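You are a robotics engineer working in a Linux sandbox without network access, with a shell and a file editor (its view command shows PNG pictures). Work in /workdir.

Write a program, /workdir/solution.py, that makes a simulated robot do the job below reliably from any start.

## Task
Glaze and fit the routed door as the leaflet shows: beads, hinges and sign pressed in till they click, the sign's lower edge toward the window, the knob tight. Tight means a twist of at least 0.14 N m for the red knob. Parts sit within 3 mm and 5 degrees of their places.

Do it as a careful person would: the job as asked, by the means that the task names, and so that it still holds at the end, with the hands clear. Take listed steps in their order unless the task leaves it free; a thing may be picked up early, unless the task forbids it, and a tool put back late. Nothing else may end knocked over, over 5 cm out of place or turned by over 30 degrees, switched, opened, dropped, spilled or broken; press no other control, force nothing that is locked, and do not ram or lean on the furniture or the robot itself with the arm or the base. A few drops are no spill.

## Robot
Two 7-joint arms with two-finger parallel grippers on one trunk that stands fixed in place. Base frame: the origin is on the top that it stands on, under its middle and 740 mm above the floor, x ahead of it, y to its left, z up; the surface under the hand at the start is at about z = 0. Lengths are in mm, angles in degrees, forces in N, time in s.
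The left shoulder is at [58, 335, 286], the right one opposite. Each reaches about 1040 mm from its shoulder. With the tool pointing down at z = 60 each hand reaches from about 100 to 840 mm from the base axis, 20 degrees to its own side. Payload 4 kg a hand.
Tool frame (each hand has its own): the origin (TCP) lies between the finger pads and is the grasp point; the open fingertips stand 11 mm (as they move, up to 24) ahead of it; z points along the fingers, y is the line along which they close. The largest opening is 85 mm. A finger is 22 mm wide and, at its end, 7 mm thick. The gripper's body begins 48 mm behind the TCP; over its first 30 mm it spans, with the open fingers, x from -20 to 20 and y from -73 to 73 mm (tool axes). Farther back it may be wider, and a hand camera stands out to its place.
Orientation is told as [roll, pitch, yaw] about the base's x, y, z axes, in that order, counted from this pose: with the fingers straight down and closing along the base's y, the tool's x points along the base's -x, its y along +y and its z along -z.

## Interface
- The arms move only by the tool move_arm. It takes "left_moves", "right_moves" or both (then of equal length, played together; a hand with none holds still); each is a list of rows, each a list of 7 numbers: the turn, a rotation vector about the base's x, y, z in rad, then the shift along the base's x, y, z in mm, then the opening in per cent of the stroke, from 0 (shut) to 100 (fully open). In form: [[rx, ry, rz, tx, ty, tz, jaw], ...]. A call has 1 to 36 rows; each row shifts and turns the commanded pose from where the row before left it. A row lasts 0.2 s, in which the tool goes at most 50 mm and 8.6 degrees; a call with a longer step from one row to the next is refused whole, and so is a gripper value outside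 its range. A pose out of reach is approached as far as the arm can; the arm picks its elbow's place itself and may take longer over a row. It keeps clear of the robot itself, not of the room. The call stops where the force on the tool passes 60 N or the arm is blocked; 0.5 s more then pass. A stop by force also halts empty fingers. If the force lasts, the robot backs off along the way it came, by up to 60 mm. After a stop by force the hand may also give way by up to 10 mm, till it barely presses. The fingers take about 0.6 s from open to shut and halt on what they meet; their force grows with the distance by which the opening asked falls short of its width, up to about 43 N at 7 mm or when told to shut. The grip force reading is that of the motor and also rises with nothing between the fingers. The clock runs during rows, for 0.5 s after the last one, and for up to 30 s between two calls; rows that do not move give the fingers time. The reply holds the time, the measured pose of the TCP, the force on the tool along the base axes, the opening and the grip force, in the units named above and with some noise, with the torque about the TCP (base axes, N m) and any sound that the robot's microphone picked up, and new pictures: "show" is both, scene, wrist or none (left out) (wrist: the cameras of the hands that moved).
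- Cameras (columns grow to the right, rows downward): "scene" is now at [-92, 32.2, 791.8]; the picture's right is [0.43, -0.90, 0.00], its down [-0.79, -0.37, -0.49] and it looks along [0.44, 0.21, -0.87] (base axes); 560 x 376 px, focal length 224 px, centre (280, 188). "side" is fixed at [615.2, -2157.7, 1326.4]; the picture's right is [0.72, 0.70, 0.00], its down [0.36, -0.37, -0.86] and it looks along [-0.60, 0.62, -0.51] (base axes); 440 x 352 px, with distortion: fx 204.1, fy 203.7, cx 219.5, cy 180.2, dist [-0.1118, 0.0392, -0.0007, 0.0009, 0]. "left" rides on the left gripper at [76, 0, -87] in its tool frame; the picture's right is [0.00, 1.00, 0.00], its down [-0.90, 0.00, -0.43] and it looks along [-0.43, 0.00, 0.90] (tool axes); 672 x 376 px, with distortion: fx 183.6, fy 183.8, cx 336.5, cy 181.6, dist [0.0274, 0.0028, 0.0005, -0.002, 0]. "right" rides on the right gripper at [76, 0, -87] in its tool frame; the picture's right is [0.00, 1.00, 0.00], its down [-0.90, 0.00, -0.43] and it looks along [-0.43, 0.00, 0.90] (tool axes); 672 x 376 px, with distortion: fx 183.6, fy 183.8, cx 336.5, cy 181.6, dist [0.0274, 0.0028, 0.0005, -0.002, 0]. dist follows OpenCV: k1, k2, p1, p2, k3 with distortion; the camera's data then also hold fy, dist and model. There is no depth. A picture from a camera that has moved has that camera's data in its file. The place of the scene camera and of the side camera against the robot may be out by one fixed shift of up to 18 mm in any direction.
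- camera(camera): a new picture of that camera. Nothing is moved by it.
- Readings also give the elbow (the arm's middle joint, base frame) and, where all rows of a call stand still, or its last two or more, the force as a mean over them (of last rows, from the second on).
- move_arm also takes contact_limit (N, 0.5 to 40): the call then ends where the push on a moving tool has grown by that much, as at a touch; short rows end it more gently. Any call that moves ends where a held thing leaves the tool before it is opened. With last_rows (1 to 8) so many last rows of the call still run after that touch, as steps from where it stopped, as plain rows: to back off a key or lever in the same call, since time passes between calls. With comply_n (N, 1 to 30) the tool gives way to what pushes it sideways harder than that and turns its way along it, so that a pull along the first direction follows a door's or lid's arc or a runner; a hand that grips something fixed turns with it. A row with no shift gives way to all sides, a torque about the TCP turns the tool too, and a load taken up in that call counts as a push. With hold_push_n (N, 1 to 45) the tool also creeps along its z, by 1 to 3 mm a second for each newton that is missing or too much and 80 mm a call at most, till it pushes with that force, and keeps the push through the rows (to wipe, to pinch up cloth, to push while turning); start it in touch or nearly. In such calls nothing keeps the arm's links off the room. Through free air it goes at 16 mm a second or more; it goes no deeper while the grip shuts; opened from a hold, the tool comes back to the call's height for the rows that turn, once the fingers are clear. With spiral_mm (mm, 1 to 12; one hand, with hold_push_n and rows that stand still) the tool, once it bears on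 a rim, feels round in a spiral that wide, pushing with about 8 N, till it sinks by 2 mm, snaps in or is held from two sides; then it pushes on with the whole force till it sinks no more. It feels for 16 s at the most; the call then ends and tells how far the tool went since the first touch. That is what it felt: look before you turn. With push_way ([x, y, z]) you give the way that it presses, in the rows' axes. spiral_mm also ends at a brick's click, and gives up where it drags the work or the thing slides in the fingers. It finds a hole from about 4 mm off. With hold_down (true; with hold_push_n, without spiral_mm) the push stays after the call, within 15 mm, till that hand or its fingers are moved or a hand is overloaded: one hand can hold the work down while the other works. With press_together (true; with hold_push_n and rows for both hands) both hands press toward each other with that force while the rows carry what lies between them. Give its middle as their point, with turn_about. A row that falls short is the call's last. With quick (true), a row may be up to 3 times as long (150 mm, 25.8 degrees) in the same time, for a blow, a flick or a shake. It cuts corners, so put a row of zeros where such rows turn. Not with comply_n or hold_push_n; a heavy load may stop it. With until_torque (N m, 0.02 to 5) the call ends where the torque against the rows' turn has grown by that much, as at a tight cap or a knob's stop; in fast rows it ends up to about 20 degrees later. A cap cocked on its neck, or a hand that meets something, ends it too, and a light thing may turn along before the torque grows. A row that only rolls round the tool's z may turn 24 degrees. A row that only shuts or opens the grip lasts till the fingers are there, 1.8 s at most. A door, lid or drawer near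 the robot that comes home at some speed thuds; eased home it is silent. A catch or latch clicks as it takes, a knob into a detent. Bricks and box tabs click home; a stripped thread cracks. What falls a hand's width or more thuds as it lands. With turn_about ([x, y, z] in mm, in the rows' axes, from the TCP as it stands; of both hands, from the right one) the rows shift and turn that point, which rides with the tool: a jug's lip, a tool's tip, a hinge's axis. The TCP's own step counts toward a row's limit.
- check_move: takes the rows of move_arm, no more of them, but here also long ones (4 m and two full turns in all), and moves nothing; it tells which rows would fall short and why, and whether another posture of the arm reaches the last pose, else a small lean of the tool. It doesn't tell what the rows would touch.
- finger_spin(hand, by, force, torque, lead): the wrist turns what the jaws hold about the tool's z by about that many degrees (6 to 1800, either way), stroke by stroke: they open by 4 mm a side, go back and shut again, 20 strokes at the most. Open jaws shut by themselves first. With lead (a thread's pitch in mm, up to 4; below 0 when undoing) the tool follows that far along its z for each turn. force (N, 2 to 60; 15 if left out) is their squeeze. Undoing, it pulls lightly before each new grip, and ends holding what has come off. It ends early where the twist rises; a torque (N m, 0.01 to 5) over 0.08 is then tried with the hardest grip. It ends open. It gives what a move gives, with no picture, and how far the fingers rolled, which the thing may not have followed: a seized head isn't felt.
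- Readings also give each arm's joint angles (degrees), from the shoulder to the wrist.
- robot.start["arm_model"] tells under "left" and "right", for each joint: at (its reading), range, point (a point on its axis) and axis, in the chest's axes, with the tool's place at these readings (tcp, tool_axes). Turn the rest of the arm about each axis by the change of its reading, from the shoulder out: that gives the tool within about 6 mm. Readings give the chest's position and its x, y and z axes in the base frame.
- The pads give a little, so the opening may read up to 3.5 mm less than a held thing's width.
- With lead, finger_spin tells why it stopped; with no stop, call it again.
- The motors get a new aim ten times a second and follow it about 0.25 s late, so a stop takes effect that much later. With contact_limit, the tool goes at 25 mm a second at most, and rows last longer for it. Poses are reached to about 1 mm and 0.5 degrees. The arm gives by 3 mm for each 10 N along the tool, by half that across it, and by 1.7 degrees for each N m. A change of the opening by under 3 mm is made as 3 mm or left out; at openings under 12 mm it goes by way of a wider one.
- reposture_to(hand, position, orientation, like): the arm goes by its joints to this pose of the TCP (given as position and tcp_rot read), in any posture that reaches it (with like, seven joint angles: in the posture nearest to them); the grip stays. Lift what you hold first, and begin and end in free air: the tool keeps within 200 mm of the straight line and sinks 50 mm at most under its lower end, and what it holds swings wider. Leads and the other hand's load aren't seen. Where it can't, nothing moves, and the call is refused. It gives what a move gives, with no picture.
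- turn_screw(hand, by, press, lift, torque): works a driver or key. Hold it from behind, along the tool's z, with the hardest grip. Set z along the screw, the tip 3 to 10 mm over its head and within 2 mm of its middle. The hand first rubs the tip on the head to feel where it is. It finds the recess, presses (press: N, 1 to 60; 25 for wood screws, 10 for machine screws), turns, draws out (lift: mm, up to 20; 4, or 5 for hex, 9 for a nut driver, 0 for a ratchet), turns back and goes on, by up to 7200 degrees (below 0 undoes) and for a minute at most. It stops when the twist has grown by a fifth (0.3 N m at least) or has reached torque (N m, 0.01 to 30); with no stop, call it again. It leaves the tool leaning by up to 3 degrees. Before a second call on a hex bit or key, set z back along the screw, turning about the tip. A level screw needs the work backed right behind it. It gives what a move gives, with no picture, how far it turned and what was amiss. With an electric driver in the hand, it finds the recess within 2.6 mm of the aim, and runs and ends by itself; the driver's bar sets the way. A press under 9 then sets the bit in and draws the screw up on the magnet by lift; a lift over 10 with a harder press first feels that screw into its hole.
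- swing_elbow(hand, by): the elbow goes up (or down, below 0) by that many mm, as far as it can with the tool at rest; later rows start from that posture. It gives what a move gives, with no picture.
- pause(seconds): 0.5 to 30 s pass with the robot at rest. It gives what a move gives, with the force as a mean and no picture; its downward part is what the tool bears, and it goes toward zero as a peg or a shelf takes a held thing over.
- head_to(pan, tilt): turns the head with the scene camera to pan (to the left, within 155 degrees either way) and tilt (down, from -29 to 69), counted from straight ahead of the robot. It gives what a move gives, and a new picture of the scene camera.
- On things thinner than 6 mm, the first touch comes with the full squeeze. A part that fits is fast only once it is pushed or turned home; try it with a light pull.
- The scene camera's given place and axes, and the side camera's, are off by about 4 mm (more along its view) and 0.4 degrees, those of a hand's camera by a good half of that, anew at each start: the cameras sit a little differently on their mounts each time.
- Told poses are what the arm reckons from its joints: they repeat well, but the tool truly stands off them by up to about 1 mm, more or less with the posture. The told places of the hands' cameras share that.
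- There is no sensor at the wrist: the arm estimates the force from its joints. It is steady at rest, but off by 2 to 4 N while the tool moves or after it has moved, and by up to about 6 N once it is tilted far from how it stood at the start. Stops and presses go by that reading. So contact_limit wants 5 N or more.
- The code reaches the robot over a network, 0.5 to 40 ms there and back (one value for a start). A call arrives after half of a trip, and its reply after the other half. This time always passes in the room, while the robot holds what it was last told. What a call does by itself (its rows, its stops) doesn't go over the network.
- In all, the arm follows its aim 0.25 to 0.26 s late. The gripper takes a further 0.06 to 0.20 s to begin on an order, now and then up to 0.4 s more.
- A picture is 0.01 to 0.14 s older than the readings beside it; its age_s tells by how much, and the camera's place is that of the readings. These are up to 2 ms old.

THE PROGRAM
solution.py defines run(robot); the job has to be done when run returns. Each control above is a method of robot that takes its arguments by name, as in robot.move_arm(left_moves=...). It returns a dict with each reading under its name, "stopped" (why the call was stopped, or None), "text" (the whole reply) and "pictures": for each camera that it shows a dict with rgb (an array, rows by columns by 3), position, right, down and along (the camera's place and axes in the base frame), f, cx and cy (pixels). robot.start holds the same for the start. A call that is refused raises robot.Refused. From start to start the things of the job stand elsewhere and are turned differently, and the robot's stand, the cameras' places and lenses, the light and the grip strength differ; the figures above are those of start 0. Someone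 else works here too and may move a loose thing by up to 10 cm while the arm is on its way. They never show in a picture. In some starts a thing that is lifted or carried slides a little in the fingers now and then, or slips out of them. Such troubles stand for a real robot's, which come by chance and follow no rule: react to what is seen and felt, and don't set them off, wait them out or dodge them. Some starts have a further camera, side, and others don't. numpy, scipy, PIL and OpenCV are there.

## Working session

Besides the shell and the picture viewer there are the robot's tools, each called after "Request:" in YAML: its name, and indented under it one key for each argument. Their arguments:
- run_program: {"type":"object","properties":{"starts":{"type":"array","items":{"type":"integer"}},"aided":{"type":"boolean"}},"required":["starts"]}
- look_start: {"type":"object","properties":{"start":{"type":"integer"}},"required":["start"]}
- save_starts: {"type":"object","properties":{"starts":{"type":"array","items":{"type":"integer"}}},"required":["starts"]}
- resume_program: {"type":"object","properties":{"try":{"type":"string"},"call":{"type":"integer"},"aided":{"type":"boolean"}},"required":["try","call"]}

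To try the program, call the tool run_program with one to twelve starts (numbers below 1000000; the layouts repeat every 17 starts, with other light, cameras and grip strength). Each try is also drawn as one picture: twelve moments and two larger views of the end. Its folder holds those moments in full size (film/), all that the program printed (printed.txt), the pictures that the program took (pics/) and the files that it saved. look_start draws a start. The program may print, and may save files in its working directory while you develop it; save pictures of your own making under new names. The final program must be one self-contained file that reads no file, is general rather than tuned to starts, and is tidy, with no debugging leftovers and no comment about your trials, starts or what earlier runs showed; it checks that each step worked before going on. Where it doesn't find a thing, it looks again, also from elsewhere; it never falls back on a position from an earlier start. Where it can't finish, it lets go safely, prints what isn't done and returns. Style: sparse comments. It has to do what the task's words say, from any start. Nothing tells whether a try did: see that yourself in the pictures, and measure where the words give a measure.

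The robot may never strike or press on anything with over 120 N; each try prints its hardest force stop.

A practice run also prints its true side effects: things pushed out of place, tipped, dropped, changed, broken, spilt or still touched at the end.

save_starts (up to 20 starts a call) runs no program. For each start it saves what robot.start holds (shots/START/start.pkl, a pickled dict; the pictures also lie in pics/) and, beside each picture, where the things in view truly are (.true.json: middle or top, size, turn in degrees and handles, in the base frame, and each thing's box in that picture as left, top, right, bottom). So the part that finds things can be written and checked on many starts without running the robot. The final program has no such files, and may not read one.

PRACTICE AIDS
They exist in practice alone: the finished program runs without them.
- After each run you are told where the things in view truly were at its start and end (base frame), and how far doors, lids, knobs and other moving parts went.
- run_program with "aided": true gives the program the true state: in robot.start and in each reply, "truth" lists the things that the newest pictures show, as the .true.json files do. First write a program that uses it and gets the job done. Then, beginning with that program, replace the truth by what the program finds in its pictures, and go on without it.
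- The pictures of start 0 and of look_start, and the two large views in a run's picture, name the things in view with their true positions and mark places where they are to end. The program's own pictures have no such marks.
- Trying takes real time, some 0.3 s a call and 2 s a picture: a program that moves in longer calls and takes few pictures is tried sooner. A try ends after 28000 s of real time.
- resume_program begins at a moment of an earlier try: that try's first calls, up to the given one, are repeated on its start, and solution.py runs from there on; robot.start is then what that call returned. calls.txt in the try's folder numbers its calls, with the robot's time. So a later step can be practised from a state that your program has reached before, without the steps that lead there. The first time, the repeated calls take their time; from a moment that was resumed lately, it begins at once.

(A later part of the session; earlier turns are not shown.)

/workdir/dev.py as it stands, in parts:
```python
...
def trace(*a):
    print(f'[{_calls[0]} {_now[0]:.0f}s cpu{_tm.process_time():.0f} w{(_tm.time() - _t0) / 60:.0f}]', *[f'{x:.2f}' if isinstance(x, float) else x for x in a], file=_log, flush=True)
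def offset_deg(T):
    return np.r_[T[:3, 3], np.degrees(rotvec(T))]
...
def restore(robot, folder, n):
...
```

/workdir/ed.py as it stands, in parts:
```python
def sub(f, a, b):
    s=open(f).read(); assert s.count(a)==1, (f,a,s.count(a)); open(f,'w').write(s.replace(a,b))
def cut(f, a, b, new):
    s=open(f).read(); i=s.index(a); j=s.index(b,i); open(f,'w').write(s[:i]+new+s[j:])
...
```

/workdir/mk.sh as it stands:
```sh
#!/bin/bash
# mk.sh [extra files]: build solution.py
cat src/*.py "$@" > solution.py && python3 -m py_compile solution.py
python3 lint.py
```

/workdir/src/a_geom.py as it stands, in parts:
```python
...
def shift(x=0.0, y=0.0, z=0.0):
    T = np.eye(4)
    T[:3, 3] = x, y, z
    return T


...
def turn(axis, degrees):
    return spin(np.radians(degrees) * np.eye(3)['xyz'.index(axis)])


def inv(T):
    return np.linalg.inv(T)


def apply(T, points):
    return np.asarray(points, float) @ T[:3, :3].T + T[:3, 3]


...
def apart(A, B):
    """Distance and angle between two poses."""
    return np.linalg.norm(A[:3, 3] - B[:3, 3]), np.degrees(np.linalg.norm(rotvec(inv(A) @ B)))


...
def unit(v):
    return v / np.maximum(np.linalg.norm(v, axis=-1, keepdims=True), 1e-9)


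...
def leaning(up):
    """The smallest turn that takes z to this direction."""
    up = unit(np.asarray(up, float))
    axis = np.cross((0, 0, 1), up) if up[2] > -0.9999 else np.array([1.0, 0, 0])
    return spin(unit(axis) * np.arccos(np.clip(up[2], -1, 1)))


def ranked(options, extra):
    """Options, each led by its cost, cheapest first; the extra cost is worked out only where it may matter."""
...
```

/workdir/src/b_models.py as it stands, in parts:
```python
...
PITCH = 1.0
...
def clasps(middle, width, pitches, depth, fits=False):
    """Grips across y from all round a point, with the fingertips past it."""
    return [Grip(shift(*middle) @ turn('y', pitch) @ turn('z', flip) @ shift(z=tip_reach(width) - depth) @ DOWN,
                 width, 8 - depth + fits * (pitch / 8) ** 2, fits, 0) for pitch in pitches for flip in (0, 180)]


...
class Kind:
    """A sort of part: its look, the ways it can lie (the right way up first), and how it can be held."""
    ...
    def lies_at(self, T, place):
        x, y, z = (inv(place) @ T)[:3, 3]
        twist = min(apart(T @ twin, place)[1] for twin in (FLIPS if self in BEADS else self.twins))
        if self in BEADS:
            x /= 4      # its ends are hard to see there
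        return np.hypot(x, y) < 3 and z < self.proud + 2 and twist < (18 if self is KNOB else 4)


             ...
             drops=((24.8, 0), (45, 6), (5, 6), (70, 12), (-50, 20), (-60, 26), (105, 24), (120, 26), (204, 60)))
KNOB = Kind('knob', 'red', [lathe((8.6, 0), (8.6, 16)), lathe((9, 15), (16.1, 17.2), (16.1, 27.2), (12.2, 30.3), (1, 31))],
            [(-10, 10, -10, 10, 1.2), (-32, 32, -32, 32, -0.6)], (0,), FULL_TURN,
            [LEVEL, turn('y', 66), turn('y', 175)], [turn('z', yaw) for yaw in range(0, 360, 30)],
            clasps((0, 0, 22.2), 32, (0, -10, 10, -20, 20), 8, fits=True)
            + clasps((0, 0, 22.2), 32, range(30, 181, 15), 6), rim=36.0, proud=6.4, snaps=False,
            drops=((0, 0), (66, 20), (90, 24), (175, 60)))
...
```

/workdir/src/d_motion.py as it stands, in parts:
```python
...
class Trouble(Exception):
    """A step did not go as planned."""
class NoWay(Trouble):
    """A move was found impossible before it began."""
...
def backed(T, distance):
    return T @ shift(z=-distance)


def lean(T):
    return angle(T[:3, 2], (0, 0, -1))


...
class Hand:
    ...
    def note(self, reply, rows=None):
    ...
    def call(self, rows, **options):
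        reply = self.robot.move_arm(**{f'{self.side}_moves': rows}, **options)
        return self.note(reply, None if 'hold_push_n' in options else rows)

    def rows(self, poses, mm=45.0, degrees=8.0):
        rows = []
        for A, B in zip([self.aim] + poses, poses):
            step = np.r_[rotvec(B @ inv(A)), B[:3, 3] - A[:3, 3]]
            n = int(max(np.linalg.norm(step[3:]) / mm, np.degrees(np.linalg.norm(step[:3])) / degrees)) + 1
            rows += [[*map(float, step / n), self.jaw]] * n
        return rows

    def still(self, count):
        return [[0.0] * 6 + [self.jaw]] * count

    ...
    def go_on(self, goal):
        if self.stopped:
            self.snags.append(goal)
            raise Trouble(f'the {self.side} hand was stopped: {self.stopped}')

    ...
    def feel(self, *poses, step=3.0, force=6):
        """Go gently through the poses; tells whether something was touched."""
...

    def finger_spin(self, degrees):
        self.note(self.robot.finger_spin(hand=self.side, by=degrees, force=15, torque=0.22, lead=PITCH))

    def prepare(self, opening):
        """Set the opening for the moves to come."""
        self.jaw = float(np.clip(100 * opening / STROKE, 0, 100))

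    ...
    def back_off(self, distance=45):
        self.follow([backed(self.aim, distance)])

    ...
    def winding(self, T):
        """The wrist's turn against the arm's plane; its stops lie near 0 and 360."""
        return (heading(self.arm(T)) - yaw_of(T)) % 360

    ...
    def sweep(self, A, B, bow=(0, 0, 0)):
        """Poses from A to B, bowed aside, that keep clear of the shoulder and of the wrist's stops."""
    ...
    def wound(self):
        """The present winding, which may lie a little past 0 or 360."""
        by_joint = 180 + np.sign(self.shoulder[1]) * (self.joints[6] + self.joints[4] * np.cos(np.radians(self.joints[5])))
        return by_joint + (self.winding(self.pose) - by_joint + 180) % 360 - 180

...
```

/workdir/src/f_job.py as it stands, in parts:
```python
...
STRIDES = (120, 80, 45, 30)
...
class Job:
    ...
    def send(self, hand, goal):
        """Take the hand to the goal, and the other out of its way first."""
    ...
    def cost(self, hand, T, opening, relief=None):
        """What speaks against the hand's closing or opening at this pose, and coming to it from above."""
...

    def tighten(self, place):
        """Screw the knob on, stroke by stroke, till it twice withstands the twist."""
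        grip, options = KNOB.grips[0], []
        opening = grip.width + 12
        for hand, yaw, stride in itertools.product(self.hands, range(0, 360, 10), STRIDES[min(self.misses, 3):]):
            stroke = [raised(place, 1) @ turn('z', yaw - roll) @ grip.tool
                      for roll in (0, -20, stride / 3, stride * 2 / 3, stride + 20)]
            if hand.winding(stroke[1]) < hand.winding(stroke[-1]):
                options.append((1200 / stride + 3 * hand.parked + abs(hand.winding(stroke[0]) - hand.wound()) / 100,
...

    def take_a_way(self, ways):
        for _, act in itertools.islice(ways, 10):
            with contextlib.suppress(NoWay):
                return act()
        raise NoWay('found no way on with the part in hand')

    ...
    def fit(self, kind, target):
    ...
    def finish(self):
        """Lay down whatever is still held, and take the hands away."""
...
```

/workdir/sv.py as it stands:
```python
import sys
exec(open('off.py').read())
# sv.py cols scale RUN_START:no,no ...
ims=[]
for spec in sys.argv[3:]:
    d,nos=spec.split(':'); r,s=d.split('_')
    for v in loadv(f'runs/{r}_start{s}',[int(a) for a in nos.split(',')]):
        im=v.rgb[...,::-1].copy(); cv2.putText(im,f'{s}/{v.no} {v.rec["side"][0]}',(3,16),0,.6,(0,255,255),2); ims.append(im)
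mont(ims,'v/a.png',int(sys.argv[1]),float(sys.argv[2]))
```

```bash
cd /workdir && grep -n "STEP 8" runs/034_start52/trace.txt; awk '/STEP 8/{f=1} f' runs/034_start52/trace.txt | grep -v swivel | head -120 | cut -c1-260
```

```text
132:[438 685s cpu56 w12] STEP 8 knob
[438 685s cpu56 w12] STEP 8 knob
[448 697s cpu59 w12] found knob [ 375.23 -138.3     0.  ] [  0.     0.   157.72] like 0.96 [65, 66, 67] 
[448 697s cpu63 w12] pick right cost 2.10 lean 0.00 offset 0 fits True 46
[452 708s cpu63 w12] pregrasp 68 [ 0.43 -0.3  -0.02  0.   -0.01 -0.37] like 0.97 0.98
[455 714s cpu63 w12] shut 31.30 off [-0.38  0.47  0.41]
[459 720s cpu64 w12] in hand 69 [-0.    0.   -0.89] like 0.84 0.86
[459 720s cpu64 w12] door [ 0.25 -0.35  0.05] 0.05
[460 722s cpu64 w12]   at [-0.32 -1.16 -5.82  0.    0.   -0.05] stopped in row 9 (right hand): the force
[460 722s cpu64 w12]   end [-0.86  0.84  5.82  0.    0.    0.05]
[466 736s cpu65 w13] spin 45  [ 0.03 -0.33 -0.43  0.19  0.08 44.95] -106.80
[468 745s cpu65 w13] spin 45  [-0.43 -0.01  0.47  0.    0.   45.25] -107.30
[470 753s cpu65 w13] spin 45  [-0.01 -0.64 -0.63 -0.23  0.02 44.85] -107.30
[472 761s cpu65 w13] spin 45  [-0.66 -0.45  0.17  0.13  0.26 36.95] -100.40
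[474 769s cpu65 w13] spin 45  [-0.59 -0.24  0.37  0.36 -0.07 45.15] -107.50
[476 778s cpu65 w13] spin 45  [-0.13 -0.56 -0.23 -0.17  0.15 44.85] -107.70
[478 786s cpu65 w13] spin 45  [-0.44 -0.52 -0.73  0.23 -0.02 45.15] -107.90
[480 794s cpu65 w14] spin 45  [ 0.05 -0.43 -0.53  0.04 -0.09 45.15] -108.00
[482 798s cpu65 w14]    >> stopped: the arm has no room for the strokes
[482 798s cpu65 w14] spin 45 the arm has no room for the strokes [-0.55 -1.04 -0.33 -0.2   0.1  -0.15] -67.90
[484 800s cpu65 w14] TROUBLE the knob could not be tightened
[488 810s cpu66 w14]    joints right [ 241. -643.  300.] [ -8.  12.  64. 101. -11.  74. -45.]
[508 831s cpu67 w14] found knob [170.93 308.61  29.31] [-0.05 -1.6   4.38] like 0.83 [70, 71, 72] 
[522 860s cpu69 w15] spin 45  [-0.15 -0.46 -0.33  0.19  0.08 44.85] -108.20
[524 869s cpu69 w15] spin 45  [-1.23 -0.05 -0.23  0.09  0.04 45.25] -115.50
[525 871s cpu69 w15] TROUBLE the right hand fell short by 1 mm and 43 degrees
[529 881s cpu70 w15]    joints right [ 241. -643.  301.] [ -10.   12.   62.  100.  -11.   74. -106.]
[590 948s cpu75 w16] found knob [170.99 309.83  29.01] [ 2.8  -0.29  5.4 ] like 0.81 [80, 81, 82] 
[604 977s cpu77 w17] spin 45  [-0.02 -0.04  0.27  0.    0.   45.15] -112.40
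[606 985s cpu77 w17] spin 45  [-0.8  -1.39 -0.73  0.09  0.04 45.15] -112.40
[607 986s cpu77 w17] TROUBLE the right hand fell short by 2 mm and 42 degrees
[675 1069s cpu83 w19] found knob [179.41 307.74  33.12] [-29.91  -7.31 128.35] like 0.81 [90, 91, 92] 
[675 1069s cpu88 w19] pick right cost 55.64 lean 18.07 offset 0 fits False 46
[687 1093s cpu89 w19] pregrasp 93 [ 0.04  0.41 -0.13  0.06  0.1   0.42] like 0.74 0.74
[690 1098s cpu89 w19] shut 33.10 off [-0.36  0.65 -0.04]
[690 1098s cpu90 w19] set down
[693 1103s cpu90 w19]    >> stopped (right hand): the held thing left the tool; the commanded pose is now the measured one
[693 1103s cpu90 w19] TROUBLE the knob slipped out of the right hand
[729 1147s cpu94 w20] found knob [154.17 286.49  41.15] [ 0.83  1.8  41.59] like 0.84 [97, 98, 99] 
[729 1147s cpu95 w20] pick right cost 7.53 lean 11.47 offset 0 fits True 46
[741 1167s cpu95 w20] pregrasp 100 [ 0.92  0.02 -0.16  0.05 -0.    0.23] like 0.84 0.83
[744 1172s cpu95 w20] shut 31.70 off [-0.88  0.62 -0.19]
[747 1175s cpu95 w20] TROUBLE the right hand fell short by 9 mm and 1 degrees
[753 1183s cpu95 w21] TROUBLE the right hand fell short by 8 mm and 2 degrees
[755 1185s cpu96 w21] TROUBLE the right hand was stopped: stopped in row 6 (right hand): the arm was blocked; the commanded pose is now the measured one
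[760 1192s cpu96 w21] in hand 101 [-0.    0.   -5.83] like 0.52 0.67
[760 1192s cpu96 w21] door [-1.34  1.41  0.04] inf
[761 1193s cpu96 w21]   at [ -4.21  -0.17 -27.23   0.13  -0.1    0.15] stopped in row 4 (right hand): the force
[762 1203s cpu96 w21]    >> the right tool went since the first touch: [1.0, -5.8, -6.9]
[762 1203s cpu96 w21]   at [  0.93   1.99 -20.83   3.91  -0.92  -3.16] stopped in row 3 (right hand): it sank a
[762 1203s cpu96 w21]   at [  0.93   1.99 -20.83   3.91  -0.92  -3.16] stopped in row 3 (right hand): it sank a
[765 1206s cpu96 w21] in hand 102 [-0.    0.   -0.24] like 0.67 0.67
[765 1206s cpu96 w21] door [-0.56  0.    0.8 ] inf
[766 1207s cpu96 w21]   at [ -3.85   0.42 -21.91  -0.29   0.1    0.05] stopped in row 3 (right hand): the force
[767 1224s cpu96 w22]    >> the right tool went since the first touch: [9.7, -6.4, 0.1]
[767 1224s cpu96 w22]   at [  6.13  -5.25 -23.98   0.1    0.     0.54] 
[767 1224s cpu96 w22]   at [  6.13  -5.25 -23.98   0.1    0.     0.54] 
[769 1225s cpu96 w22] in hand 103 [-0.    0.   -0.99] like 0.66 0.68
[769 1225s cpu96 w22] door [ 0.03 -0.    0.84] inf
[770 1227s cpu96 w22]   at [ -2.64   0.53 -20.7    0.81   0.1    0.05] stopped in row 4 (right hand): the force
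[771 1244s cpu96 w22]    >> the right tool went since the first touch: [0.8, 0.3, -0.1]
[771 1244s cpu96 w22]   at [ -2.72  -0.24 -20.39   1.41  -0.28   1.73] 
[771 1244s cpu96 w22]   at [ -2.72  -0.24 -20.39   1.41  -0.28   1.73] 
[773 1245s cpu96 w22] in hand 104 [-0.    0.   -1.24] like 0.66 0.67
[773 1245s cpu96 w22] door [ 0.11 -0.    0.45] inf
[774 1247s cpu96 w22]   at [ -3.29   1.67 -21.91   0.01   0.1   -0.54] stopped in row 3 (right hand): the force
[775 1264s cpu96 w23]    >> the right tool went since the first touch: [-3.6, 2.2, -1.8]
[775 1264s cpu96 w23]   at [ -6.88   2.78 -19.96   1.18   0.32   3.89] 
[775 1264s cpu96 w23]   at [ -6.88   2.78 -19.96   1.18   0.32   3.89] 
[778 1266s cpu96 w23] in hand 105 [-0.    0.   -0.95] like 0.65 0.66
[778 1266s cpu96 w23] door [-0.5  -3.67 -0.65] inf
[779 1268s cpu96 w23]   at [ -0.56  -0.33 -21.07  -0.04  -0.     0.35] stopped in row 5 (right hand): the force
[780 1284s cpu96 w23]    >> the right tool went since the first touch: [-1.3, 1.2, -2.6]
[780 1284s cpu96 w23]   at [ -1.87  -0.03 -18.81   2.57  -0.38   0.95] 
[780 1284s cpu96 w23]   at [ -1.87  -0.03 -18.81   2.57  -0.38   0.95] 
[782 1286s cpu96 w23] TROUBLE the knob did not go in
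[782 1286s cpu98 w23] set down
[784 1291s cpu98 w23]    >> heard: pop
[784 1291s cpu98 w23] TROUBLE the knob slipped out of the right hand
[818 1332s cpu102 w24] found knob [170.2  274.68  36.32] [-1.52  5.38  0.25] like 0.85 [109, 110, 111] 
[818 1332s cpu111 w24] pick right cost 39.86 lean 12.59 offset 0 fits True 46
[830 1358s cpu111 w25] pregrasp 112 [ 0.97 -0.17 -0.2  -0.03  0.02 -0.19] like 0.79 0.77
[833 1364s cpu111 w25] shut 32.00 off [-0.3   0.01  0.48]
[836 1366s cpu111 w25] in hand 113 [ 0.   -0.    0.33] like 0.71 0.71
[836 1366s cpu111 w25] door [-0.33  2.18  0.61] inf
[837 1368s cpu111 w25]   at [ -1.65   0.13 -12.55  -0.51  -0.2   -0.05] stopped in row 7 (right hand): the force
[838 1385s cpu111 w25]    >> the right tool went since the first touch: [2.6, 0.0, -0.2]
[838 1385s cpu111 w25]   at [ -0.59  -2.05 -12.44  -0.03  -0.5    0.94] 
[838 1385s cpu111 w25]   at [ -0.59  -2.05 -12.44  -0.03  -0.5    0.94] 
[840 1388s cpu111 w25] in hand 114 [0.   0.   0.47] like 0.73 0.73
[840 1388s cpu111 w25] door [-0.15  1.57  0.58] inf
[841 1390s cpu111 w25]   at [ -2.52   0.08 -12.3    0.37  -0.1   -0.14] stopped in row 7 (right hand): the force
[842 1407s cpu111 w26]    >> the right tool went since the first touch: [-0.2, -0.2, -0.8]
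[842 1407s cpu111 w26]   at [ -2.32   0.3  -11.12   1.11  -0.19   0.64] 
[842 1407s cpu111 w26]   at [ -2.32   0.3  -11.12   1.11  -0.19   0.64] 
[844 1410s cpu111 w26] in hand 115 [-0.    0.    0.35] like 0.72 0.72
[844 1410s cpu111 w26] door [1.16 1.59 1.16] inf
[845 1412s cpu111 w26]   at [ -3.34   0.56 -16.01   0.08   0.6   -0.15] stopped in row 6 (right hand): the force
[846 1429s cpu111 w26]    >> the right tool went since the first touch: [-1.4, 1.4, -0.3]
[846 1429s cpu111 w26]   at [ -5.31   0.85 -11.6    0.54   0.2    1.92] 
[846 1429s cpu111 w26]   at [ -5.31   0.85 -11.6    0.54   0.2    1.92] 
[849 1432s cpu111 w26] in hand 116 [-0.    0.    0.44] like 0.73 0.73
[849 1432s cpu111 w26] door [-0.86  3.19  0.18] inf
[850 1433s cpu111 w26]   at [ -2.68  -1.84 -18.26   0.19  -0.    -0.05] stopped in row 5 (right hand): the force
[851 1451s cpu111 w27]    >> the right tool went since the first touch: [-1.6, 1.2, -1.9]
[851 1451s cpu111 w27]   at [ -4.19  -1.3  -10.38   2.27   1.04   2.21] 
[851 1451s cpu111 w27]   at [ -4.19  -1.3  -10.38   2.27   1.04   2.21] 
[854 1454s cpu111 w27] in hand 117 [-0.    0.    0.87] like 0.73 0.74
[854 1454s cpu111 w27] door [-0.46  1.87  0.75] inf
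[855 1455s cpu111 w27]   at [ -5.63   1.15 -16.42  -0.17  -0.3    0.15] stopped in row 6 (right hand): the force
[856 1473s cpu111 w27]    >> the right tool went since the first touch: [0.4, 0.1, -1.3]
[856 1473s cpu111 w27]   at [ -5.04   0.72 -11.14  -0.14  -0.4   -1.33] 
[856 1473s cpu111 w27]   at [ -5.04   0.72 -11.14  -0.14  -0.4   -1.33] 
[858 1476s cpu111 w27] TROUBLE the knob did not go in
[858 1476s cpu113 w27] set down
[860 1480s cpu113 w27] TROUBLE the right hand fell short by 28 mm and 3 degrees
[860 1480s cpu115 w27] set down
[862 1484s cpu115 w28]    >> heard: thud
[862 1484s cpu115 w28] TROUBLE the knob slipped out of the right hand
[869 1496s cpu115 w28] END
```

```bash
cd /workdir && cat src/e_room.py && cat ed.py && cat lint.py && cat sm.py
```

```text
# ---------------------------------------------------------------- the room

def find_door(views):
    pattern = [(-100, 100, -150, 150, 1.4), (-46, 46, -83, 83, -0.8), (-128, -108, -110, 110, -0.15),
               (108, 128, -110, 110, -0.15), (-60, 60, 158, 178, -0.15), (-60, 60, -178, -158, -0.15)]
    chart = Chart(np.eye(4), (-200, 950), (-950, 950), 5)
    for _, T in chart.matches(views, 'pale', [FACE], pattern, range(0, 180, 4), 0.4, 150):
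        options = [fitted(door_edges, shift(z=-FACE) @ T @ turn('z', flip), views,
                          firmness((10, 10, 0.05), (0.01, 0.01, 5)), (6, 4, 3, 2)) for flip in (0, 180)]
        door, misfit = max(options, key=lambda option: hole_contrast(views, option[0]))
        if misfit < 1.2 and hole_contrast(views, door) > 0.08:
            return door
    return None


def hole_contrast(views, door):
    """How much darker the face is where the hinges' holes should be."""
    spots = np.array(HOLES)[:, None] + np.vstack([lathe((2, 0), sides=4), lathe((11, 0), sides=4)])
    contrasts = [0.0]
    for view in views:
        uv = view.pixels(apply(door, spots))
        light = sample(view.rgb, uv).mean(-1)[view.sees(uv).all(1)]
        contrasts += list(1 - light[:, :4].min(1) / np.maximum(np.median(light[:, 4:], axis=1), 1))
    return np.median(contrasts)


class Relief:
    """How high things may stand on the bench, judged by their outlines in the views."""

    LEVELS = (3, 9, 16, 24, 34, 46, 60, 76, 95)

    def __init__(self, chart, fresh, views, known):
        self.chart, self.tops = chart, np.zeros(chart.grid.shape[:2], np.float32)
        standing = np.ones(self.tops.shape, bool)
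        for shape, T in known:
            footprint = ConvexHull(apply(inv(chart.frame) @ T, shape.corners)[:, :2]).equations
            standing &= (chart.grid[..., :2] @ footprint[:, :2].T + footprint[:, 2]).max(-1) > 4
        for low, high in zip(self.LEVELS, self.LEVELS[1:]):
            standing &= chart.evidence(fresh if low < 30 else views, 'thing', low)[0] > 0.97
            self.tops[standing] = high
        self.tops = cv2.dilate(self.tops, np.ones((3, 3), np.uint8))
        cells = cv2.distanceTransform((self.tops < 60).astype(np.uint8), cv2.DIST_L2, 3)
        self.halo = 30 - chart.cell * cells.clip(0, 30 / chart.cell)

    def risk(self, points):
        """The cost of reaching into those things, or near the tall ones."""
        cells = (apply(inv(self.chart.frame), points) - self.chart.grid[0, 0])[:, 1::-1] / self.chart.cell
        depth = np.clip((sample(self.tops, cells, cv2.INTER_NEAREST) - points[:, 2]).max(), 0, 15)
        return 2 * depth + (sample(self.halo, cells) * (points[:, 2] < 105)).max() ** 2 / 80


class Room:
    """The door with its fitted parts, and what else the hands have to keep clear of."""

    def __init__(self, door, views, shoulders):
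        self.door, self.parts = door, []
        self.chart = Chart(door, (-450, 560), (-1150, 900), 5)
        feet = [lathe((46, 0), (46, 340)) + (x, y, 0) for x, y, _ in shoulders]
        self.robot = Shape(MAST + feet, step=100)
        self.leaflets = self.find_leaflets(views)
        self.walls = self.find_walls(views)
        self.relief = None

    def find_leaflets(self, views):
        pattern = [(3, 30, -210, 210, 1), (-30, -3, -210, 210, -1), (3, 25, 225, 265, -0.2), (3, 25, -265, -225, -0.2)]
        leaflets = []
        spots = self.chart.matches(views, 'white', [0], pattern, range(-39, 40, 3), 0.4, 350)
        for _, T in sorted(spots, key=lambda spot: spot[1][:3, 3] @ self.door[:3, 0]):
            face = apply(T, [(x, y, 2 * x) for x in range(10, 100, 10) for y in range(-190, 200, 20)])
            if sum(view.shows('white', uv := view.pixels(face))[view.sees(uv)].sum() for view in views) > 50:
                leaflets.append(T)
                for view in views:
                    view.hide(LEAFLET, T, 6)
        return leaflets

    def find_walls(self, views):
        """Outward normals and distances of the walls that stand square to the door."""
        wall, seen = self.chart.evidence(views, 'wall', 0)
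        places = self.chart.grid[..., :2]
        seen &= places[..., 0] > -100
        walls = []
        for axis, sign in ((0, 1), (1, 1), (1, -1)):
            way = sign * np.take(places[..., axis], 0, 1 - axis)[::sign]
            count = seen.sum(1 - axis)[::sign]
            share = (wall * seen).sum(1 - axis)[::sign] / np.maximum(count, 1)
            solid = np.convolve((share > 0.6) & (count > 8), np.ones(14))[13:] == 14
            for distance in way[solid & (way > 200)][:1]:
                normal = sign * self.door[:3, axis]
                walls.append((normal, distance - 8 + normal @ self.door[:3, 3]))
                seen &= sign * places[..., axis] < distance
        return walls

    def holds(self, T):
        """Whether a thing lies on this job's stretch of the bench."""
        return all(low < at < high for (low, high), at in zip(WORK_AREA, (inv(self.door) @ T)[:2, 3]))

    def known(self):
        return [(DOOR, self.door)] + [(LEAFLET, T) for T in self.leaflets]

    def risk(self, solids, relief=None):
        """The cost of being near the furniture or in things on the bench; inf for a touch."""
        cloud = np.vstack([apply(T, shape.cloud) for shape, T in solids])
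        sills = np.where(cloud[:, 2] > 280, 65, 0)
        gap = min([self.robot.distance(cloud).min()]
                  + [LEAFLET.distance(apply(inv(T), cloud)).min() + 6 for T in self.leaflets]
                  + [(distance - cloud @ normal - sills).min() for normal, distance in self.walls])
        relief = relief or self.relief
        return np.inf if gap < 8 else max(0, 30 - gap) ** 2 / 60 + (relief.risk(cloud) if relief else 0)

    def squeeze(self, opening, T):
        """The cost of the gripper's being near the bench, the door or the fitted parts; inf for a touch."""
        hand = gripper(opening)
        gap = min([apply(T, hand.corners)[:, 2].min(), hand.gap(DOOR, inv(T) @ self.door)]
                  + [hand.gap(kind.body, inv(T) @ self.door @ place) + 0.5 for kind, place in self.parts
                     if np.linalg.norm(apply(self.door, place[:3, 3]) - T[:3, 3]) < 170])
        return np.inf if gap < 0.5 else 3 * max(0, 1.9 - gap)


def sub(f, a, b):
    s=open(f).read(); assert s.count(a)==1, (f,a,s.count(a)); open(f,'w').write(s.replace(a,b))
def cut(f, a, b, new):
    s=open(f).read(); i=s.index(a); j=s.index(b,i); open(f,'w').write(s[:i]+new+s[j:])
A,B,C,D,E,F=[f'src/{n}.py' for n in 'a_geom b_models c_vision d_motion e_room f_job'.split()]
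import ast,builtins,symtable
src=open('/workdir/solution.py').read()
tree=ast.parse(src)
attrs={n.attr for n in ast.walk(tree) if isinstance(n,ast.Attribute) and isinstance(n.ctx,ast.Store)}|{n.name for n in ast.walk(tree) if isinstance(n,(ast.FunctionDef,ast.ClassDef))}
odd={n.attr for n in ast.walk(tree) if isinstance(n,ast.Attribute) and isinstance(n.ctx,ast.Load) and isinstance(n.value,ast.Name) and n.value.id in('self','hand','giver','taker','kind','view','job','load','grip','other')}-attrs-{'LEVELS','fits','grip','kind','offset','sure','width'}
if odd: print('attrs',odd)
top=symtable.symtable(src,'s','exec'); g={s.get_name() for s in top.get_symbols() if s.is_assigned() or s.is_imported() or s.is_namespace()}
def walk(t):
    for s in t.get_symbols():
        if s.is_global() and s.is_referenced() and s.get_name() not in g and not hasattr(builtins,s.get_name()): print('undefined',s.get_name(),t.get_name())
    for c in t.get_children(): walk(c)
walk(top)
import sys,re,glob
# sm.py RUN [starts] : troubles only
for f in sorted(glob.glob(f'runs/{sys.argv[1]}_start*/trace.txt'),key=lambda f:int(re.search(r'start(\d+)',f).group(1))):
    s=re.search(r'start(\d+)',f).group(1)
    if sys.argv[2:] and s not in sys.argv[2:]: continue
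    out=[]; step='-'; last=None; n=0; nchk=nhop=0
    for l in open(f):
        m=re.match(r'\[(\d+) (\d+)s cpu(\d+) w(\d+)\] +(.*)',l)
        if not m: continue
        c,t,cpu,w,txt=m.groups()
        if txt.startswith('STEP'): step=txt.split()[1]
        nchk+=txt.startswith('check'); nhop+=txt.startswith('hop ref')
        if txt.startswith(('TROUBLE','set down','GUARD')) or txt.startswith('>>') and not re.search('snap|torque asked|left the tool',txt):
            txt=re.sub(r' +',' ',txt.replace('TROUBLE ',''))[:90]
            if (step,txt)==last: n+=1; out[-1]=re.sub(r' x\d+$','',out[-1])+f' x{n}'
            else: out.append(f'S{step}@{c} {txt}'); last=(step,txt); n=1
    print(f'== {s}: {c} calls {t}s cpu{cpu} w{w} step {step} checks {nchk} hoprefs {nhop}:', '; '.join(out))
```

```bash
cd /workdir && cat src/c_vision.py
```

```text
# ---------------------------------------------------------------- seeing

def filled(mask):
    out = np.zeros(mask.shape, np.uint8)
    cv2.drawContours(out, cv2.findContours(mask.astype(np.uint8), cv2.RETR_EXTERNAL, cv2.CHAIN_APPROX_SIMPLE)[0],
                     -1, 1, -1)
    return out


def grown(mask, pixels):
    return cv2.dilate(mask.astype(np.uint8), np.ones((2 * pixels + 1,) * 2, np.uint8)) > 0


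def disc(pixels):
    return cv2.getStructuringElement(cv2.MORPH_ELLIPSE, (pixels, pixels))


def matted(mask, rgb):
    """The mask with the blurred pixels round it that are more of its colour than of what lies beyond."""
    def mean(where):
        weight = np.dstack([where.astype(np.float32)] * 3)
        return cv2.blur(rgb * weight, (9, 9)) / (cv2.blur(weight, (9, 9)) + 1e-6)

    rgb = rgb.astype(np.float32)
    inner, outer = mean(mask), mean(~grown(mask, 2))
    return (mask > 0) | grown(mask, 1) & (((rgb - 0.45 * inner - 0.55 * outer) * (inner - outer)).sum(2) > 0)


def hsv(rgb):
    h, s, v = cv2.split(cv2.cvtColor(cv2.GaussianBlur(rgb.astype(np.float32) / 255, (0, 0), 0.6), cv2.COLOR_RGB2HSV))
    return np.where(h > 300, h - 360, h), s, v


def white_balance(rgb):
    """Gains that bring the bench to a set grey."""
    _, s, v = hsv(rgb)
    bench = (s < 0.27) & (v > 0.2) & (v < 0.56)
    return np.array([100, 106, 107]) / np.median(rgb[bench], axis=0) if bench.mean() > 0.02 else np.ones(3)


def colour_masks(rgb):
    h, s, v = hsv(rgb)
    lit = v > 0.07
    masks = dict(
        green=filled((h > 100) & (h < 165) & (s > np.interp(v, (0.35, 0.55, 0.8), (0.27, 0.21, 0.17))) & lit),
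        red=filled((h > -15) & (h < 9) & (s > 0.3) & lit),
        brown=(h >= 8) & (h < 24) & (s > 0.36) & lit,
        brass=(h > 26) & (h < 95) & (s > np.select([h < 34.5, h < 50], [0.8, 0.54], 0.6)) & lit,
        gleam=(v > 0.8) | ((h > 36) & (h < 75) & (s > 0.3) & (v > 0.5)),
        glare=(v > 0.85) & (s < 0.2),
        shade=(v < 0.22) & (s < 0.66),
        pale=(h > 38) & (h < 75) & (s > 0.2) & (s < 0.55) & (v > 0.55),
        white=filled((s < 0.2) & (v > 0.62) & (rgb[..., 0] > 0.97 * rgb[..., 2])),
        wall=(h > 30) & (h < 75) & (s > 0.25) & (v < 0.62),
        thing=((s > 0.3) & (v > 0.13)) | (v > 0.8))
    for name in ('green', 'red', 'brown'):
        masks[name] = matted(masks[name], rgb)
    return {name: m.astype(np.uint8) for name, m in masks.items()}


def brass_mask(masks, on_door):
    """Brass with its highlights; on the door only those that are not like its wood."""
    brass = masks['brass'] & ~(masks['shade'] & on_door)
    core = cv2.morphologyEx(brass, cv2.MORPH_OPEN, disc(3))
    core |= masks['glare'] & grown(core, 20)
    return filled(brass | masks['gleam'] & (cv2.morphologyEx(core, cv2.MORPH_CLOSE, disc(15)) | ~on_door))


def sample(image, uv, how=cv2.INTER_LINEAR):
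    """Image values at an array of pixel positions; zero outside."""
    flat = np.clip(uv, -9, 9999).astype(np.float32).reshape(-1, 2)
    n = len(flat)
    flat = np.vstack([flat, np.zeros((-n % 256 + 256, 2), np.float32)]).reshape(-1, 256, 2)
    values = cv2.remap(image, flat, None, how)
    return values.reshape(-1, *image.shape[2:])[:n].reshape(*uv.shape[:-1], *image.shape[2:])


class View:
    """An undistorted picture of a hand's camera."""

    def __init__(self, hand, picture, tool, opening):
        self.hand, self.tool = hand, tool
        self.focal = np.array([picture['f'], picture.get('fy', picture['f'])])
        self.centre = np.array([picture['cx'], picture['cy']])
        K = np.vstack([np.c_[np.diag(self.focal), self.centre], (0, 0, 1)])
        size = picture['rgb'].shape[1::-1]
        mx, my = cv2.initUndistortRectifyMap(K, np.array(picture.get('dist', np.zeros(5)), float), None, K, size,
                                             cv2.CV_32FC1)
        self.rgb = cv2.remap(picture['rgb'], mx, my, cv2.INTER_CUBIC)
        if hand.gains is None:
            hand.gains = white_balance(self.rgb[:size[1] // 2])
        self.masks = colour_masks(self.rgb * hand.gains)
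        self.told = shift(*picture['position'])
        axes = np.array([picture['right'], picture['down'], picture['along']]).T
        self.told[:3, :3] = Rotation.from_matrix(axes).as_matrix()
        self.seen = (mx > 2) & (mx < size[0] - 3) & (my > 2) & (my < size[1] - 3)
        self.hide(fingers(round(opening)), tool, 3)

    @property
    def pose(self):
        return self.told @ self.hand.mount

    def pixels(self, points):
        c = apply(inv(self.pose), points)
        return np.where(c[..., 2:] > 5, c[..., :2] / np.maximum(c[..., 2:], 5) * self.focal + self.centre, -99)

    def drawn(self, shape, T):
        mask = np.zeros(self.seen.shape, np.uint8)
        T = inv(self.pose) @ T
        for corners in shape.solids:
            c = apply(T, corners)
            front, back = c[c[:, 2] >= 5][:, None], c[c[:, 2] < 5][None]
            if len(front):
                cut = front + (back - front) * (front[..., 2:] - 5) / (front[..., 2:] - back[..., 2:])
                c = np.concatenate([front, cut], axis=1).reshape(-1, 3)
                uv = (c[:, :2] / c[:, 2:] * self.focal + self.centre) * 16
                cv2.fillConvexPoly(mask, cv2.convexHull(uv.round().astype(np.int32)), 1, cv2.LINE_8, 4)
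        return mask > 0

    def hide(self, shape, T, pixels):
        self.seen &= ~grown(self.drawn(shape, T), pixels)

    def sees(self, uv):
        return sample(self.seen.view(np.uint8), uv, cv2.INTER_NEAREST) > 0

    def shows(self, colour, uv):
        return sample(self.masks[colour], uv, cv2.INTER_NEAREST) > 0

    def profiles(self, points, dirs, outward, reach):
        """Lines of pixels across model edges, from inside to outside, for those that are in sight."""
        uv = self.pixels(points)
        along = unit(self.pixels(points + 0.2 * dirs) - uv)
        across = along[:, ::-1] * (1, -1)
        across *= np.sign(((self.pixels(points + 0.2 * outward) - uv) * across).sum(1))[:, None]
        steps = np.arange(-reach - 3, reach + 3.01, 0.25)
        lines = uv[:, None] + across[:, None] * steps[:, None]
        k = np.flatnonzero(self.sees(lines).all(1))
        strips = lines[k] + along[k, None] * np.array([-1, 0, 1])[:, None, None, None]
        return k, uv[k], across[k], steps, strips


def peak(strength, allowed):
    """Per row, the sub-sample index of the highest allowed local maximum, and its height."""
    a, b, c = strength[:, :-2], strength[:, 1:-1], strength[:, 2:]
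    height = np.where((b >= a) & (b > c) & allowed[..., 1:-1], b, 0)
    i, j = np.arange(len(b)), height.argmax(1)
    return j + 1 + 0.5 * (a - c)[i, j] / np.minimum((a - 2 * b + c)[i, j], -1e-6), height[i, j]


def outline_edges(view, shape, colour, T, reach):
    """Where the silhouette of a shape of this colour lies in the picture."""
    points, dirs, outward, square = shape.outline(apply(inv(T), view.pose[:3, 3]))
    R = T[:3, :3].T
    k, uv, across, steps, strips = view.profiles(apply(T, points), dirs @ R, outward @ R, reach)
    inside = np.cumsum(view.shows(colour, strips).mean(0), axis=1)
    step = (2 * inside[:, 12:-12] - inside[:, :-24] - inside[:, 24:]) / 12
    best = (step - 0.15 * np.abs(steps[12:-12]) / reach).argmax(1)
    rough = steps[12:-12][best]
    rgb = sample(view.rgb.astype(np.float32), strips, cv2.INTER_CUBIC).mean(0)
    index, height = peak(np.linalg.norm(rgb[:, 4:] - rgb[:, :-4], axis=2), np.abs(steps[2:-2] - rough[:, None]) < 1.3)
    sharp = height > 6
    offset = np.where(sharp, steps[2] + 0.25 * index, rough)
    weight = np.where(sharp, 1, 0.3) * np.clip(square[k] / 0.25, 0.2, 1)
    good = step[np.arange(len(k)), best] > 0.5
    return points[k][good], (uv + across * offset[:, None])[good], across[good], weight[good]


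def contrast_edges(view, T, reach, points, dirs, outward):
    """The strongest change of colour near each of these edge samples."""
    R = T[:3, :3].T
    k, uv, across, steps, strips = view.profiles(apply(T, points), dirs @ R, outward @ R, reach)
    rgb = sample(view.rgb.astype(np.float32), strips, cv2.INTER_CUBIC).mean(0)
    index, height = peak(np.linalg.norm(rgb[:, 4:] - rgb[:, :-4], axis=2), np.abs(steps[2:-2]) <= reach)
    return points[k], uv + across * (steps[2] + 0.25 * index)[:, None], across, np.clip(height / 20, 0, 1) ** 2


def part_edges(kind, view, T, reach):
    found = outline_edges(view, kind.shape, kind.colour, T, reach)
    if reach > 2 or kind is KNOB:
        return found
    *inner, weight = contrast_edges(view, T, reach, *kind.shape.creases(apply(inv(T), view.pose[:3, 3])))
    return tuple(map(np.concatenate, zip(found, (*inner, 0.3 * weight))))


def door_rim():
    rows = []
    for (hx, hy), y, side in (((100, 150), 0, 1), (REBATE, 0, -1), (POCKET, POCKET_Y, -1)):
        for s in (-1, 1):
            rows += [((s * hx, y + t, FACE), (0, 1, 0), (s * side, 0, 0)) for t in np.arange(4 - hy, hy - 3, 5)]
            rows += [((t, y + s * hy, FACE), (1, 0, 0), (0, s * side, 0)) for t in np.arange(4 - hx, hx - 3, 5)]
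    return np.array(rows, float).transpose(1, 0, 2)


DOOR_RIM = door_rim()


def door_edges(view, T, reach):
    """Where the door's light face ends in the picture."""
    points, dirs, outward = DOOR_RIM
    R = T[:3, :3].T
    k, uv, across, steps, strips = view.profiles(apply(T, points), dirs @ R, outward @ R, reach)
    light = sample(view.rgb[..., :2].mean(2, dtype=np.float32), strips, cv2.INTER_CUBIC).mean(0)
    index, height = peak(light[:, :-4] - light[:, 4:], np.abs(steps[2:-2]) <= reach)
    good = (height > 10) & (light[:, :8].mean(1) > 100)
    offset = steps[2] + 0.25 * index
    return points[k][good], (uv + across * offset[:, None])[good], across[good], np.clip(height[good] / 30, 0, 1)


def pixel_slopes(view, T, points, uv, across):
    """Edge errors in pixels, and their slopes for small motions of the model and of the camera."""
    M = inv(view.pose) @ T
    c = apply(M, points)
    flat = c[:, :2] / c[:, 2:]
    error = ((flat * view.focal + view.centre - uv) * across).sum(1)
    g = across * view.focal
    g = np.c_[g, -(g * flat).sum(1)] / c[:, 2:]
    own = g @ M[:3, :3]
    return error, np.c_[own, np.cross(points, own)], -np.c_[g, np.cross(c, g)]


def nudged(T, step):
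    return T @ shift(*step[:3]) @ spin(step[3:])


def offset_of(T):
    return np.r_[T[:3, 3], rotvec(T)]


def firmness(mm, degrees, frame=np.eye(4)):
    """Weights that tie a pose to a guess, given its spread along and about the axes of a frame."""
    R = frame[:3, :3].T
    return np.diag(1 / np.r_[mm * np.ones(3), np.radians(degrees) * np.ones(3)]) @ np.kron(np.eye(2), R)


def fitted(edges, T, views, tie, reaches, calibrate=None):
    """Move a pose (and a hand's camera mount) until its edges lie on those in the views; also tells the misfit."""
    guess, errors = T, np.zeros(0)
    mount_tie = firmness(3.0, 0.3) if calibrate else firmness(1e-4, 1e-5)
    for reach in reaches:
        found = [edges(view, T, reach) for view in views]
        for _ in range(3):
            errors, own, mount = map(np.concatenate, zip(*(pixel_slopes(v, T, *f[:3]) for v, f in zip(views, found))))
            weight = np.concatenate([f[3] for f in found]) / (1 + (errors / (0.3 * reach)) ** 2)
            weight = np.sqrt(weight) / 0.5
            A = np.vstack([np.c_[own, mount] * weight[:, None], np.c_[tie, 0 * tie], np.c_[0 * tie, mount_tie]])
            b = np.r_[errors * weight, tie @ offset_of(inv(guess) @ T),
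                      mount_tie @ offset_of(calibrate.mount) if calibrate else np.zeros(6)]
            step = np.linalg.lstsq(A, -b, rcond=None)[0]
            T = nudged(T, step[:6])
            if calibrate:
                calibrate.mount = nudged(calibrate.mount, step[6:])
    return T, (np.median(np.abs(errors)) if len(errors) > 12 else np.inf)


def overlap(shape, colour, T, views, pixels=4):
    """How well the shape's silhouettes cover that colour around them, from 0 to 1."""
    both = either = 0
    for view in views:
        drawn = view.drawn(shape, T)
        shown = (view.masks[colour] > 0) & grown(drawn, pixels)
        both += np.count_nonzero(drawn & shown & view.seen)
        either += np.count_nonzero((drawn | shown) & view.seen)
    return both / max(either, 30)


class Chart:
    """A level grid on which the views are laid together."""

    def __init__(self, frame, xs, ys, cell):
        self.frame, self.cell = frame, cell
        self.grid = np.stack(np.meshgrid(np.arange(*xs, cell), np.arange(*ys, cell), 0, indexing='ij'), -1)[:, :, 0]

    def evidence(self, views, colour, height):
        """The share of the views that show this colour at each cell, and how many see the cell."""
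        points = apply(self.frame, self.grid + (0, 0, height))
        shown = count = 0
        for view in views:
            uv = view.pixels(points)
            seen = view.sees(uv) / np.linalg.norm(points - view.pose[:3, 3], axis=-1) ** 2
            shown, count = shown + seen * view.shows(colour, uv), count + seen
        return (shown / np.maximum(count, 1e-12)).astype(np.float32), count > 0

    def kernel(self, pattern, yaw):
        n = int(max(np.abs(p[:4]).max() for p in pattern) * 1.42 / self.cell) + 1
        u = np.arange(-n, n + 1) * self.cell
        c, s = np.cos(np.radians(yaw)), np.sin(np.radians(yaw))
        x, y = u[:, None] * c + u * s, u * c - u[:, None] * s
        patches = [((x >= x0) & (x <= x1) & (y >= y0) & (y <= y1), w) for x0, x1, y0, y1, w in pattern]
        return sum(m * w / max(m.sum(), 1) for m, w in patches).astype(np.float32)

    def matches(self, views, colour, heights, pattern, yaws, least, spacing):
        """Scores and poses where a pattern of weighted rectangles fits the colour, best first."""
        options, scores = list(itertools.product(heights, yaws)), []
        for height in heights:
            evidence = self.evidence(views, colour, height)[0]
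            scores += [cv2.filter2D(evidence, -1, self.kernel(pattern, yaw), borderType=cv2.BORDER_CONSTANT)
                       for yaw in yaws]
        best, which = np.max(scores, axis=0), np.argmax(scores, axis=0)
        found = []
        while best.max() > least and len(found) < 6:
            at = np.unravel_index(best.argmax(), best.shape)
            height, yaw = options[which[at]]
            found.append((best[at], self.frame @ shift(*self.grid[at][:2], height) @ turn('z', yaw)))
            best[np.linalg.norm(self.grid - self.grid[at], axis=-1) < spacing] = -1
        return found


def refitted(kind, T, views, tie, reaches=(5, 3, 2, 1.5)):
    return fitted(functools.partial(part_edges, kind), T, views, tie, reaches)[0]


def likeness(kind, T, views):
    return overlap(kind.shape, kind.colour, T, views)


def glass_contrast(T, views):
    weights = [contrast_edges(view, T, 2, *GLASS.outline(apply(inv(T), view.pose[:3, 3]))[:3])[3] for view in views]
    return np.concatenate(weights + [[0]]).mean()


def legibility(T, views):
    """How well the sign's letters show on its face at this pose; zero if that face isn't seen."""
    rows, columns = np.indices(LETTERS.shape)
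    points = apply(T, np.stack([columns - 41.5, 4.0 - 2 * rows, np.full(rows.shape, 5.8)], -1))
    scores = []
    for view in views:
        uv = view.pixels(points)
        seen = view.sees(uv)
        if seen.sum() > 100 and unit(view.pose[:3, 3] - T[:3, 3]) @ T[:3, 2] > 0.25:
            light = sample(view.rgb[..., 0].astype(np.float32), uv)[seen]
            scores.append(np.corrcoef(light, LETTERS[seen])[0, 1] - 0.25 if light.std() > 4 else -0.25)
    return np.mean(scores) if scores else 0.0


def grain(T, views):
    """Above zero if a bead's grain shows that its top is on top at this pose."""
    score = 0.0
    for view in views:
        facing = unit(apply(inv(T), view.pose[:3, 3]))[1]
        upper = box(range(-40, 41, 4), (5.5 * np.sign(facing),), range(1, 7))
        uv = view.pixels(apply(T, [upper, upper * (1, 1, -1)]))
        light = np.log(sample(view.rgb[..., 0].astype(np.float32), uv).clip(1)) * view.sees(uv).all(0)
        score += facing ** 2 * (light[0] - light[1]).reshape(-1, 6).mean(0) @ GRAIN
    return score


def settled(kind, T, views):
    """The part refitted as lying squarely on the bench or the door, if it nearly does."""
    for level, rest in itertools.product((0.0, FACE), kind.rests):
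        if abs(kind.foot(T) - level) < 4 and kind.tilt(T, rest) < (20 if kind in BEADS else 7):
            up = min((twin[:3, :3] @ rest[2, :3] for twin in kind.twins), key=lambda up: angle(up, T[2, :3]))
            flat = kind.resting(placed(inv(leaning(T[:3, :3] @ up)) @ T, T[:3, 3]), level)
            flat = refitted(kind, flat, views, firmness((3, 3, 0.01), (0.01, 0.01, 3), inv(flat)), (3, 2, 1.5))
            if likeness(kind, flat, views) > likeness(kind, T, views) - 0.025:
                return flat
    return T


def best_fit(kind, guesses, views):
    for count, reaches in ((8, (7, 4)), (1, (4, 3, 2, 1.5))):
        guesses = [refitted(kind, T, views, firmness(8, 10), reaches) for T in guesses]
        guesses = sorted(guesses, key=lambda T: -likeness(kind, T, views))[:count]
    return guesses[0]


def recognised(kind, views, near, expected=()):
    """The pose of a part of this kind that lies near a point, or None."""
    chart = Chart(shift(*near[:2]), (-170, 170), (-170, 170), 2.5)
    spots = chart.matches(views, kind.colour, (6, 14, 22, 32, 42), kind.pattern, kind.yaws, 0.45, 22)
    spots = [T for _, T in sorted(spots, key=lambda s: np.linalg.norm(s[1][:2, 3] - near[:2]) / 300 - s[0])[:3]]
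    for first in spots:
        guesses = [spot @ turn('z', yaw) @ rest @ shift(*-kind.middle)
                   for spot in spots if np.linalg.norm((spot - first)[:2, 3]) < 40
                   for rest in kind.rests for yaw in kind.spins]
        T = best_fit(kind, guesses + list(expected), views)
        if kind is HINGE and 0.6 < likeness(kind, T, views) < 0.88:     # it may lean on something or stand on end
            tumbles = Rotation.create_group('I').as_rotvec()
            T = best_fit(kind, [T] + [shift(*apply(T, kind.middle)) @ spin(tumble) @ turn('x', 20) @ shift(*-kind.middle)
                                      for tumble in tumbles], views)
        T = settled(kind, T, views)
        if likeness(kind, T, views) > 0.78 and overlap(kind.shape, kind.colour, T, views, 12) > 0.65:
            if kind is PANE:
                return max(T, T @ turn('z', 90), key=lambda T: glass_contrast(T, views))
            if kind is SIGN:
                return max((T @ flip for flip in FLIPS), key=lambda T: legibility(T, views))
            if kind in BEADS:
                return max(T, T @ ROLLS[3], key=lambda T: grain(T, views) + 0.6 * T[2, 2])
            return T
    return None
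```

```bash
cd /workdir && cat > e1.py <<'EOF'
from ed import *
cut(F, "    def tighten(self, place):", "    def take_a_way(self, ways):", '''    def strokes(self, place):
        """Hands, strides and wrist poses for turning the knob; near a shoulder a slight lean makes room."""
        grip, head, options = KNOB.grips[0], apply(place, (0, 0, HEAD + 1)), []
        away = min(((head - hand.shoulder) * (1, 1, 0) for hand in self.hands), key=np.linalg.norm)
        for hand, slant, yaw, stride in itertools.product(self.hands, (0, 0.04), range(0, 360, 10),
                                                          STRIDES[min(self.misses, 3):]):
            axis = shift(*head) @ leaning(slant * unit(away) + (0, 0, 1))
            stroke = [axis @ turn('z', yaw - roll) @ shift(z=-HEAD) @ grip.tool
                      for roll in (0, -20, stride / 3, stride * 2 / 3, stride + 20)]
            if hand.winding(stroke[1]) < hand.winding(stroke[-1]):
                options.append((1200 / stride + 75 * slant + 3 * hand.parked
                                + abs(hand.winding(stroke[0]) - hand.wound()) / 100, hand, stride, stroke))
        return ranked(options, lambda hand, _, stroke: sum(self.cost(hand, T, grip.width + 12) for T in stroke))

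    def tighten(self, place):
        for _, hand, stride, (start, *_) in itertools.islice(self.strokes(place), 8):
            hand.prepare(KNOB.grips[0].width + 12)
            with contextlib.suppress(NoWay):
                self.send(hand, backed(start, 30))
                try:
                    return hand.screw(start, stride)
                finally:
                    hand.back_off()
        raise Trouble('the knob could not be reached on its stud')

''')
cut(D, "    def finger_spin(self, degrees):", "    def prepare(self, opening):", '''    def screw(self, start, stride):
        """Go in to this pose and turn the knob there, stroke by stroke, till it twice withstands the twist."""
        if self.feel(start) and apart(self.pose, start)[0] > 3:
            raise Trouble('a finger met something beside the knob')
        stops = 0
        for _ in range(3600 // stride):
            self.note(self.robot.finger_spin(hand=self.side, by=stride, force=15, torque=0.22, lead=PITCH))
            trace('spin', stride, self.stopped, offset_deg(inv(start) @ self.pose), self.joints.round(), lean(start))
            stops = stops + 1 if 'torque asked' in self.stopped else 0
            if stops == 2:
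                return
            if self.stopped and not stops:
                raise (NoWay if 'no room' in self.stopped else Trouble)(f'the knob was not turned: {self.stopped}')
            self.call(self.rows(self.sweep(self.pose, start)) + self.still(1))
            self.go_on(start)
            if apart(self.pose, start)[1] > 5:
                raise NoWay(f'the {self.side} wrist has no room')
        raise Trouble('the knob did not come tight')

''')
sub(B, '''        x, y, z = (inv(place) @ T)[:3, 3]
        twist''', '''        if self is KNOB:        # on its stud only its head is seen well
            x, y, z = apply(inv(place) @ T, (0, 0, HEAD))
            return np.hypot(x, y) < 8 and z > HEAD - 4
        x, y, z = (inv(place) @ T)[:3, 3]
        twist''')
sub(B, "and twist < (18 if self is KNOB else 4)", "and twist < 4")
sub(B, "KNOB = Kind(", "HEAD = 22.2     # from the knob's foot to the middle of its head\nKNOB = Kind(")
sub(B, '''clasps((0, 0, 22.2), 32, (0, -10''', '''clasps((0, 0, HEAD), 32, (0, -10''')
sub(B, '''clasps((0, 0, 22.2), 32, range''', '''clasps((0, 0, HEAD), 32, range''')
EOF
python3 e1.py
cat > b1.py <<'EOF'
def run(robot):
    job, todo = restore(robot, '034_start52', 0)
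    job.fit(*todo[-1])
    job.finish(); trace('END')
EOF
./mk.sh dev.py b1.py; python3 sv.py 3 0.8 034_52:70,71,72,90,91,92
```

```text
(no output)
```

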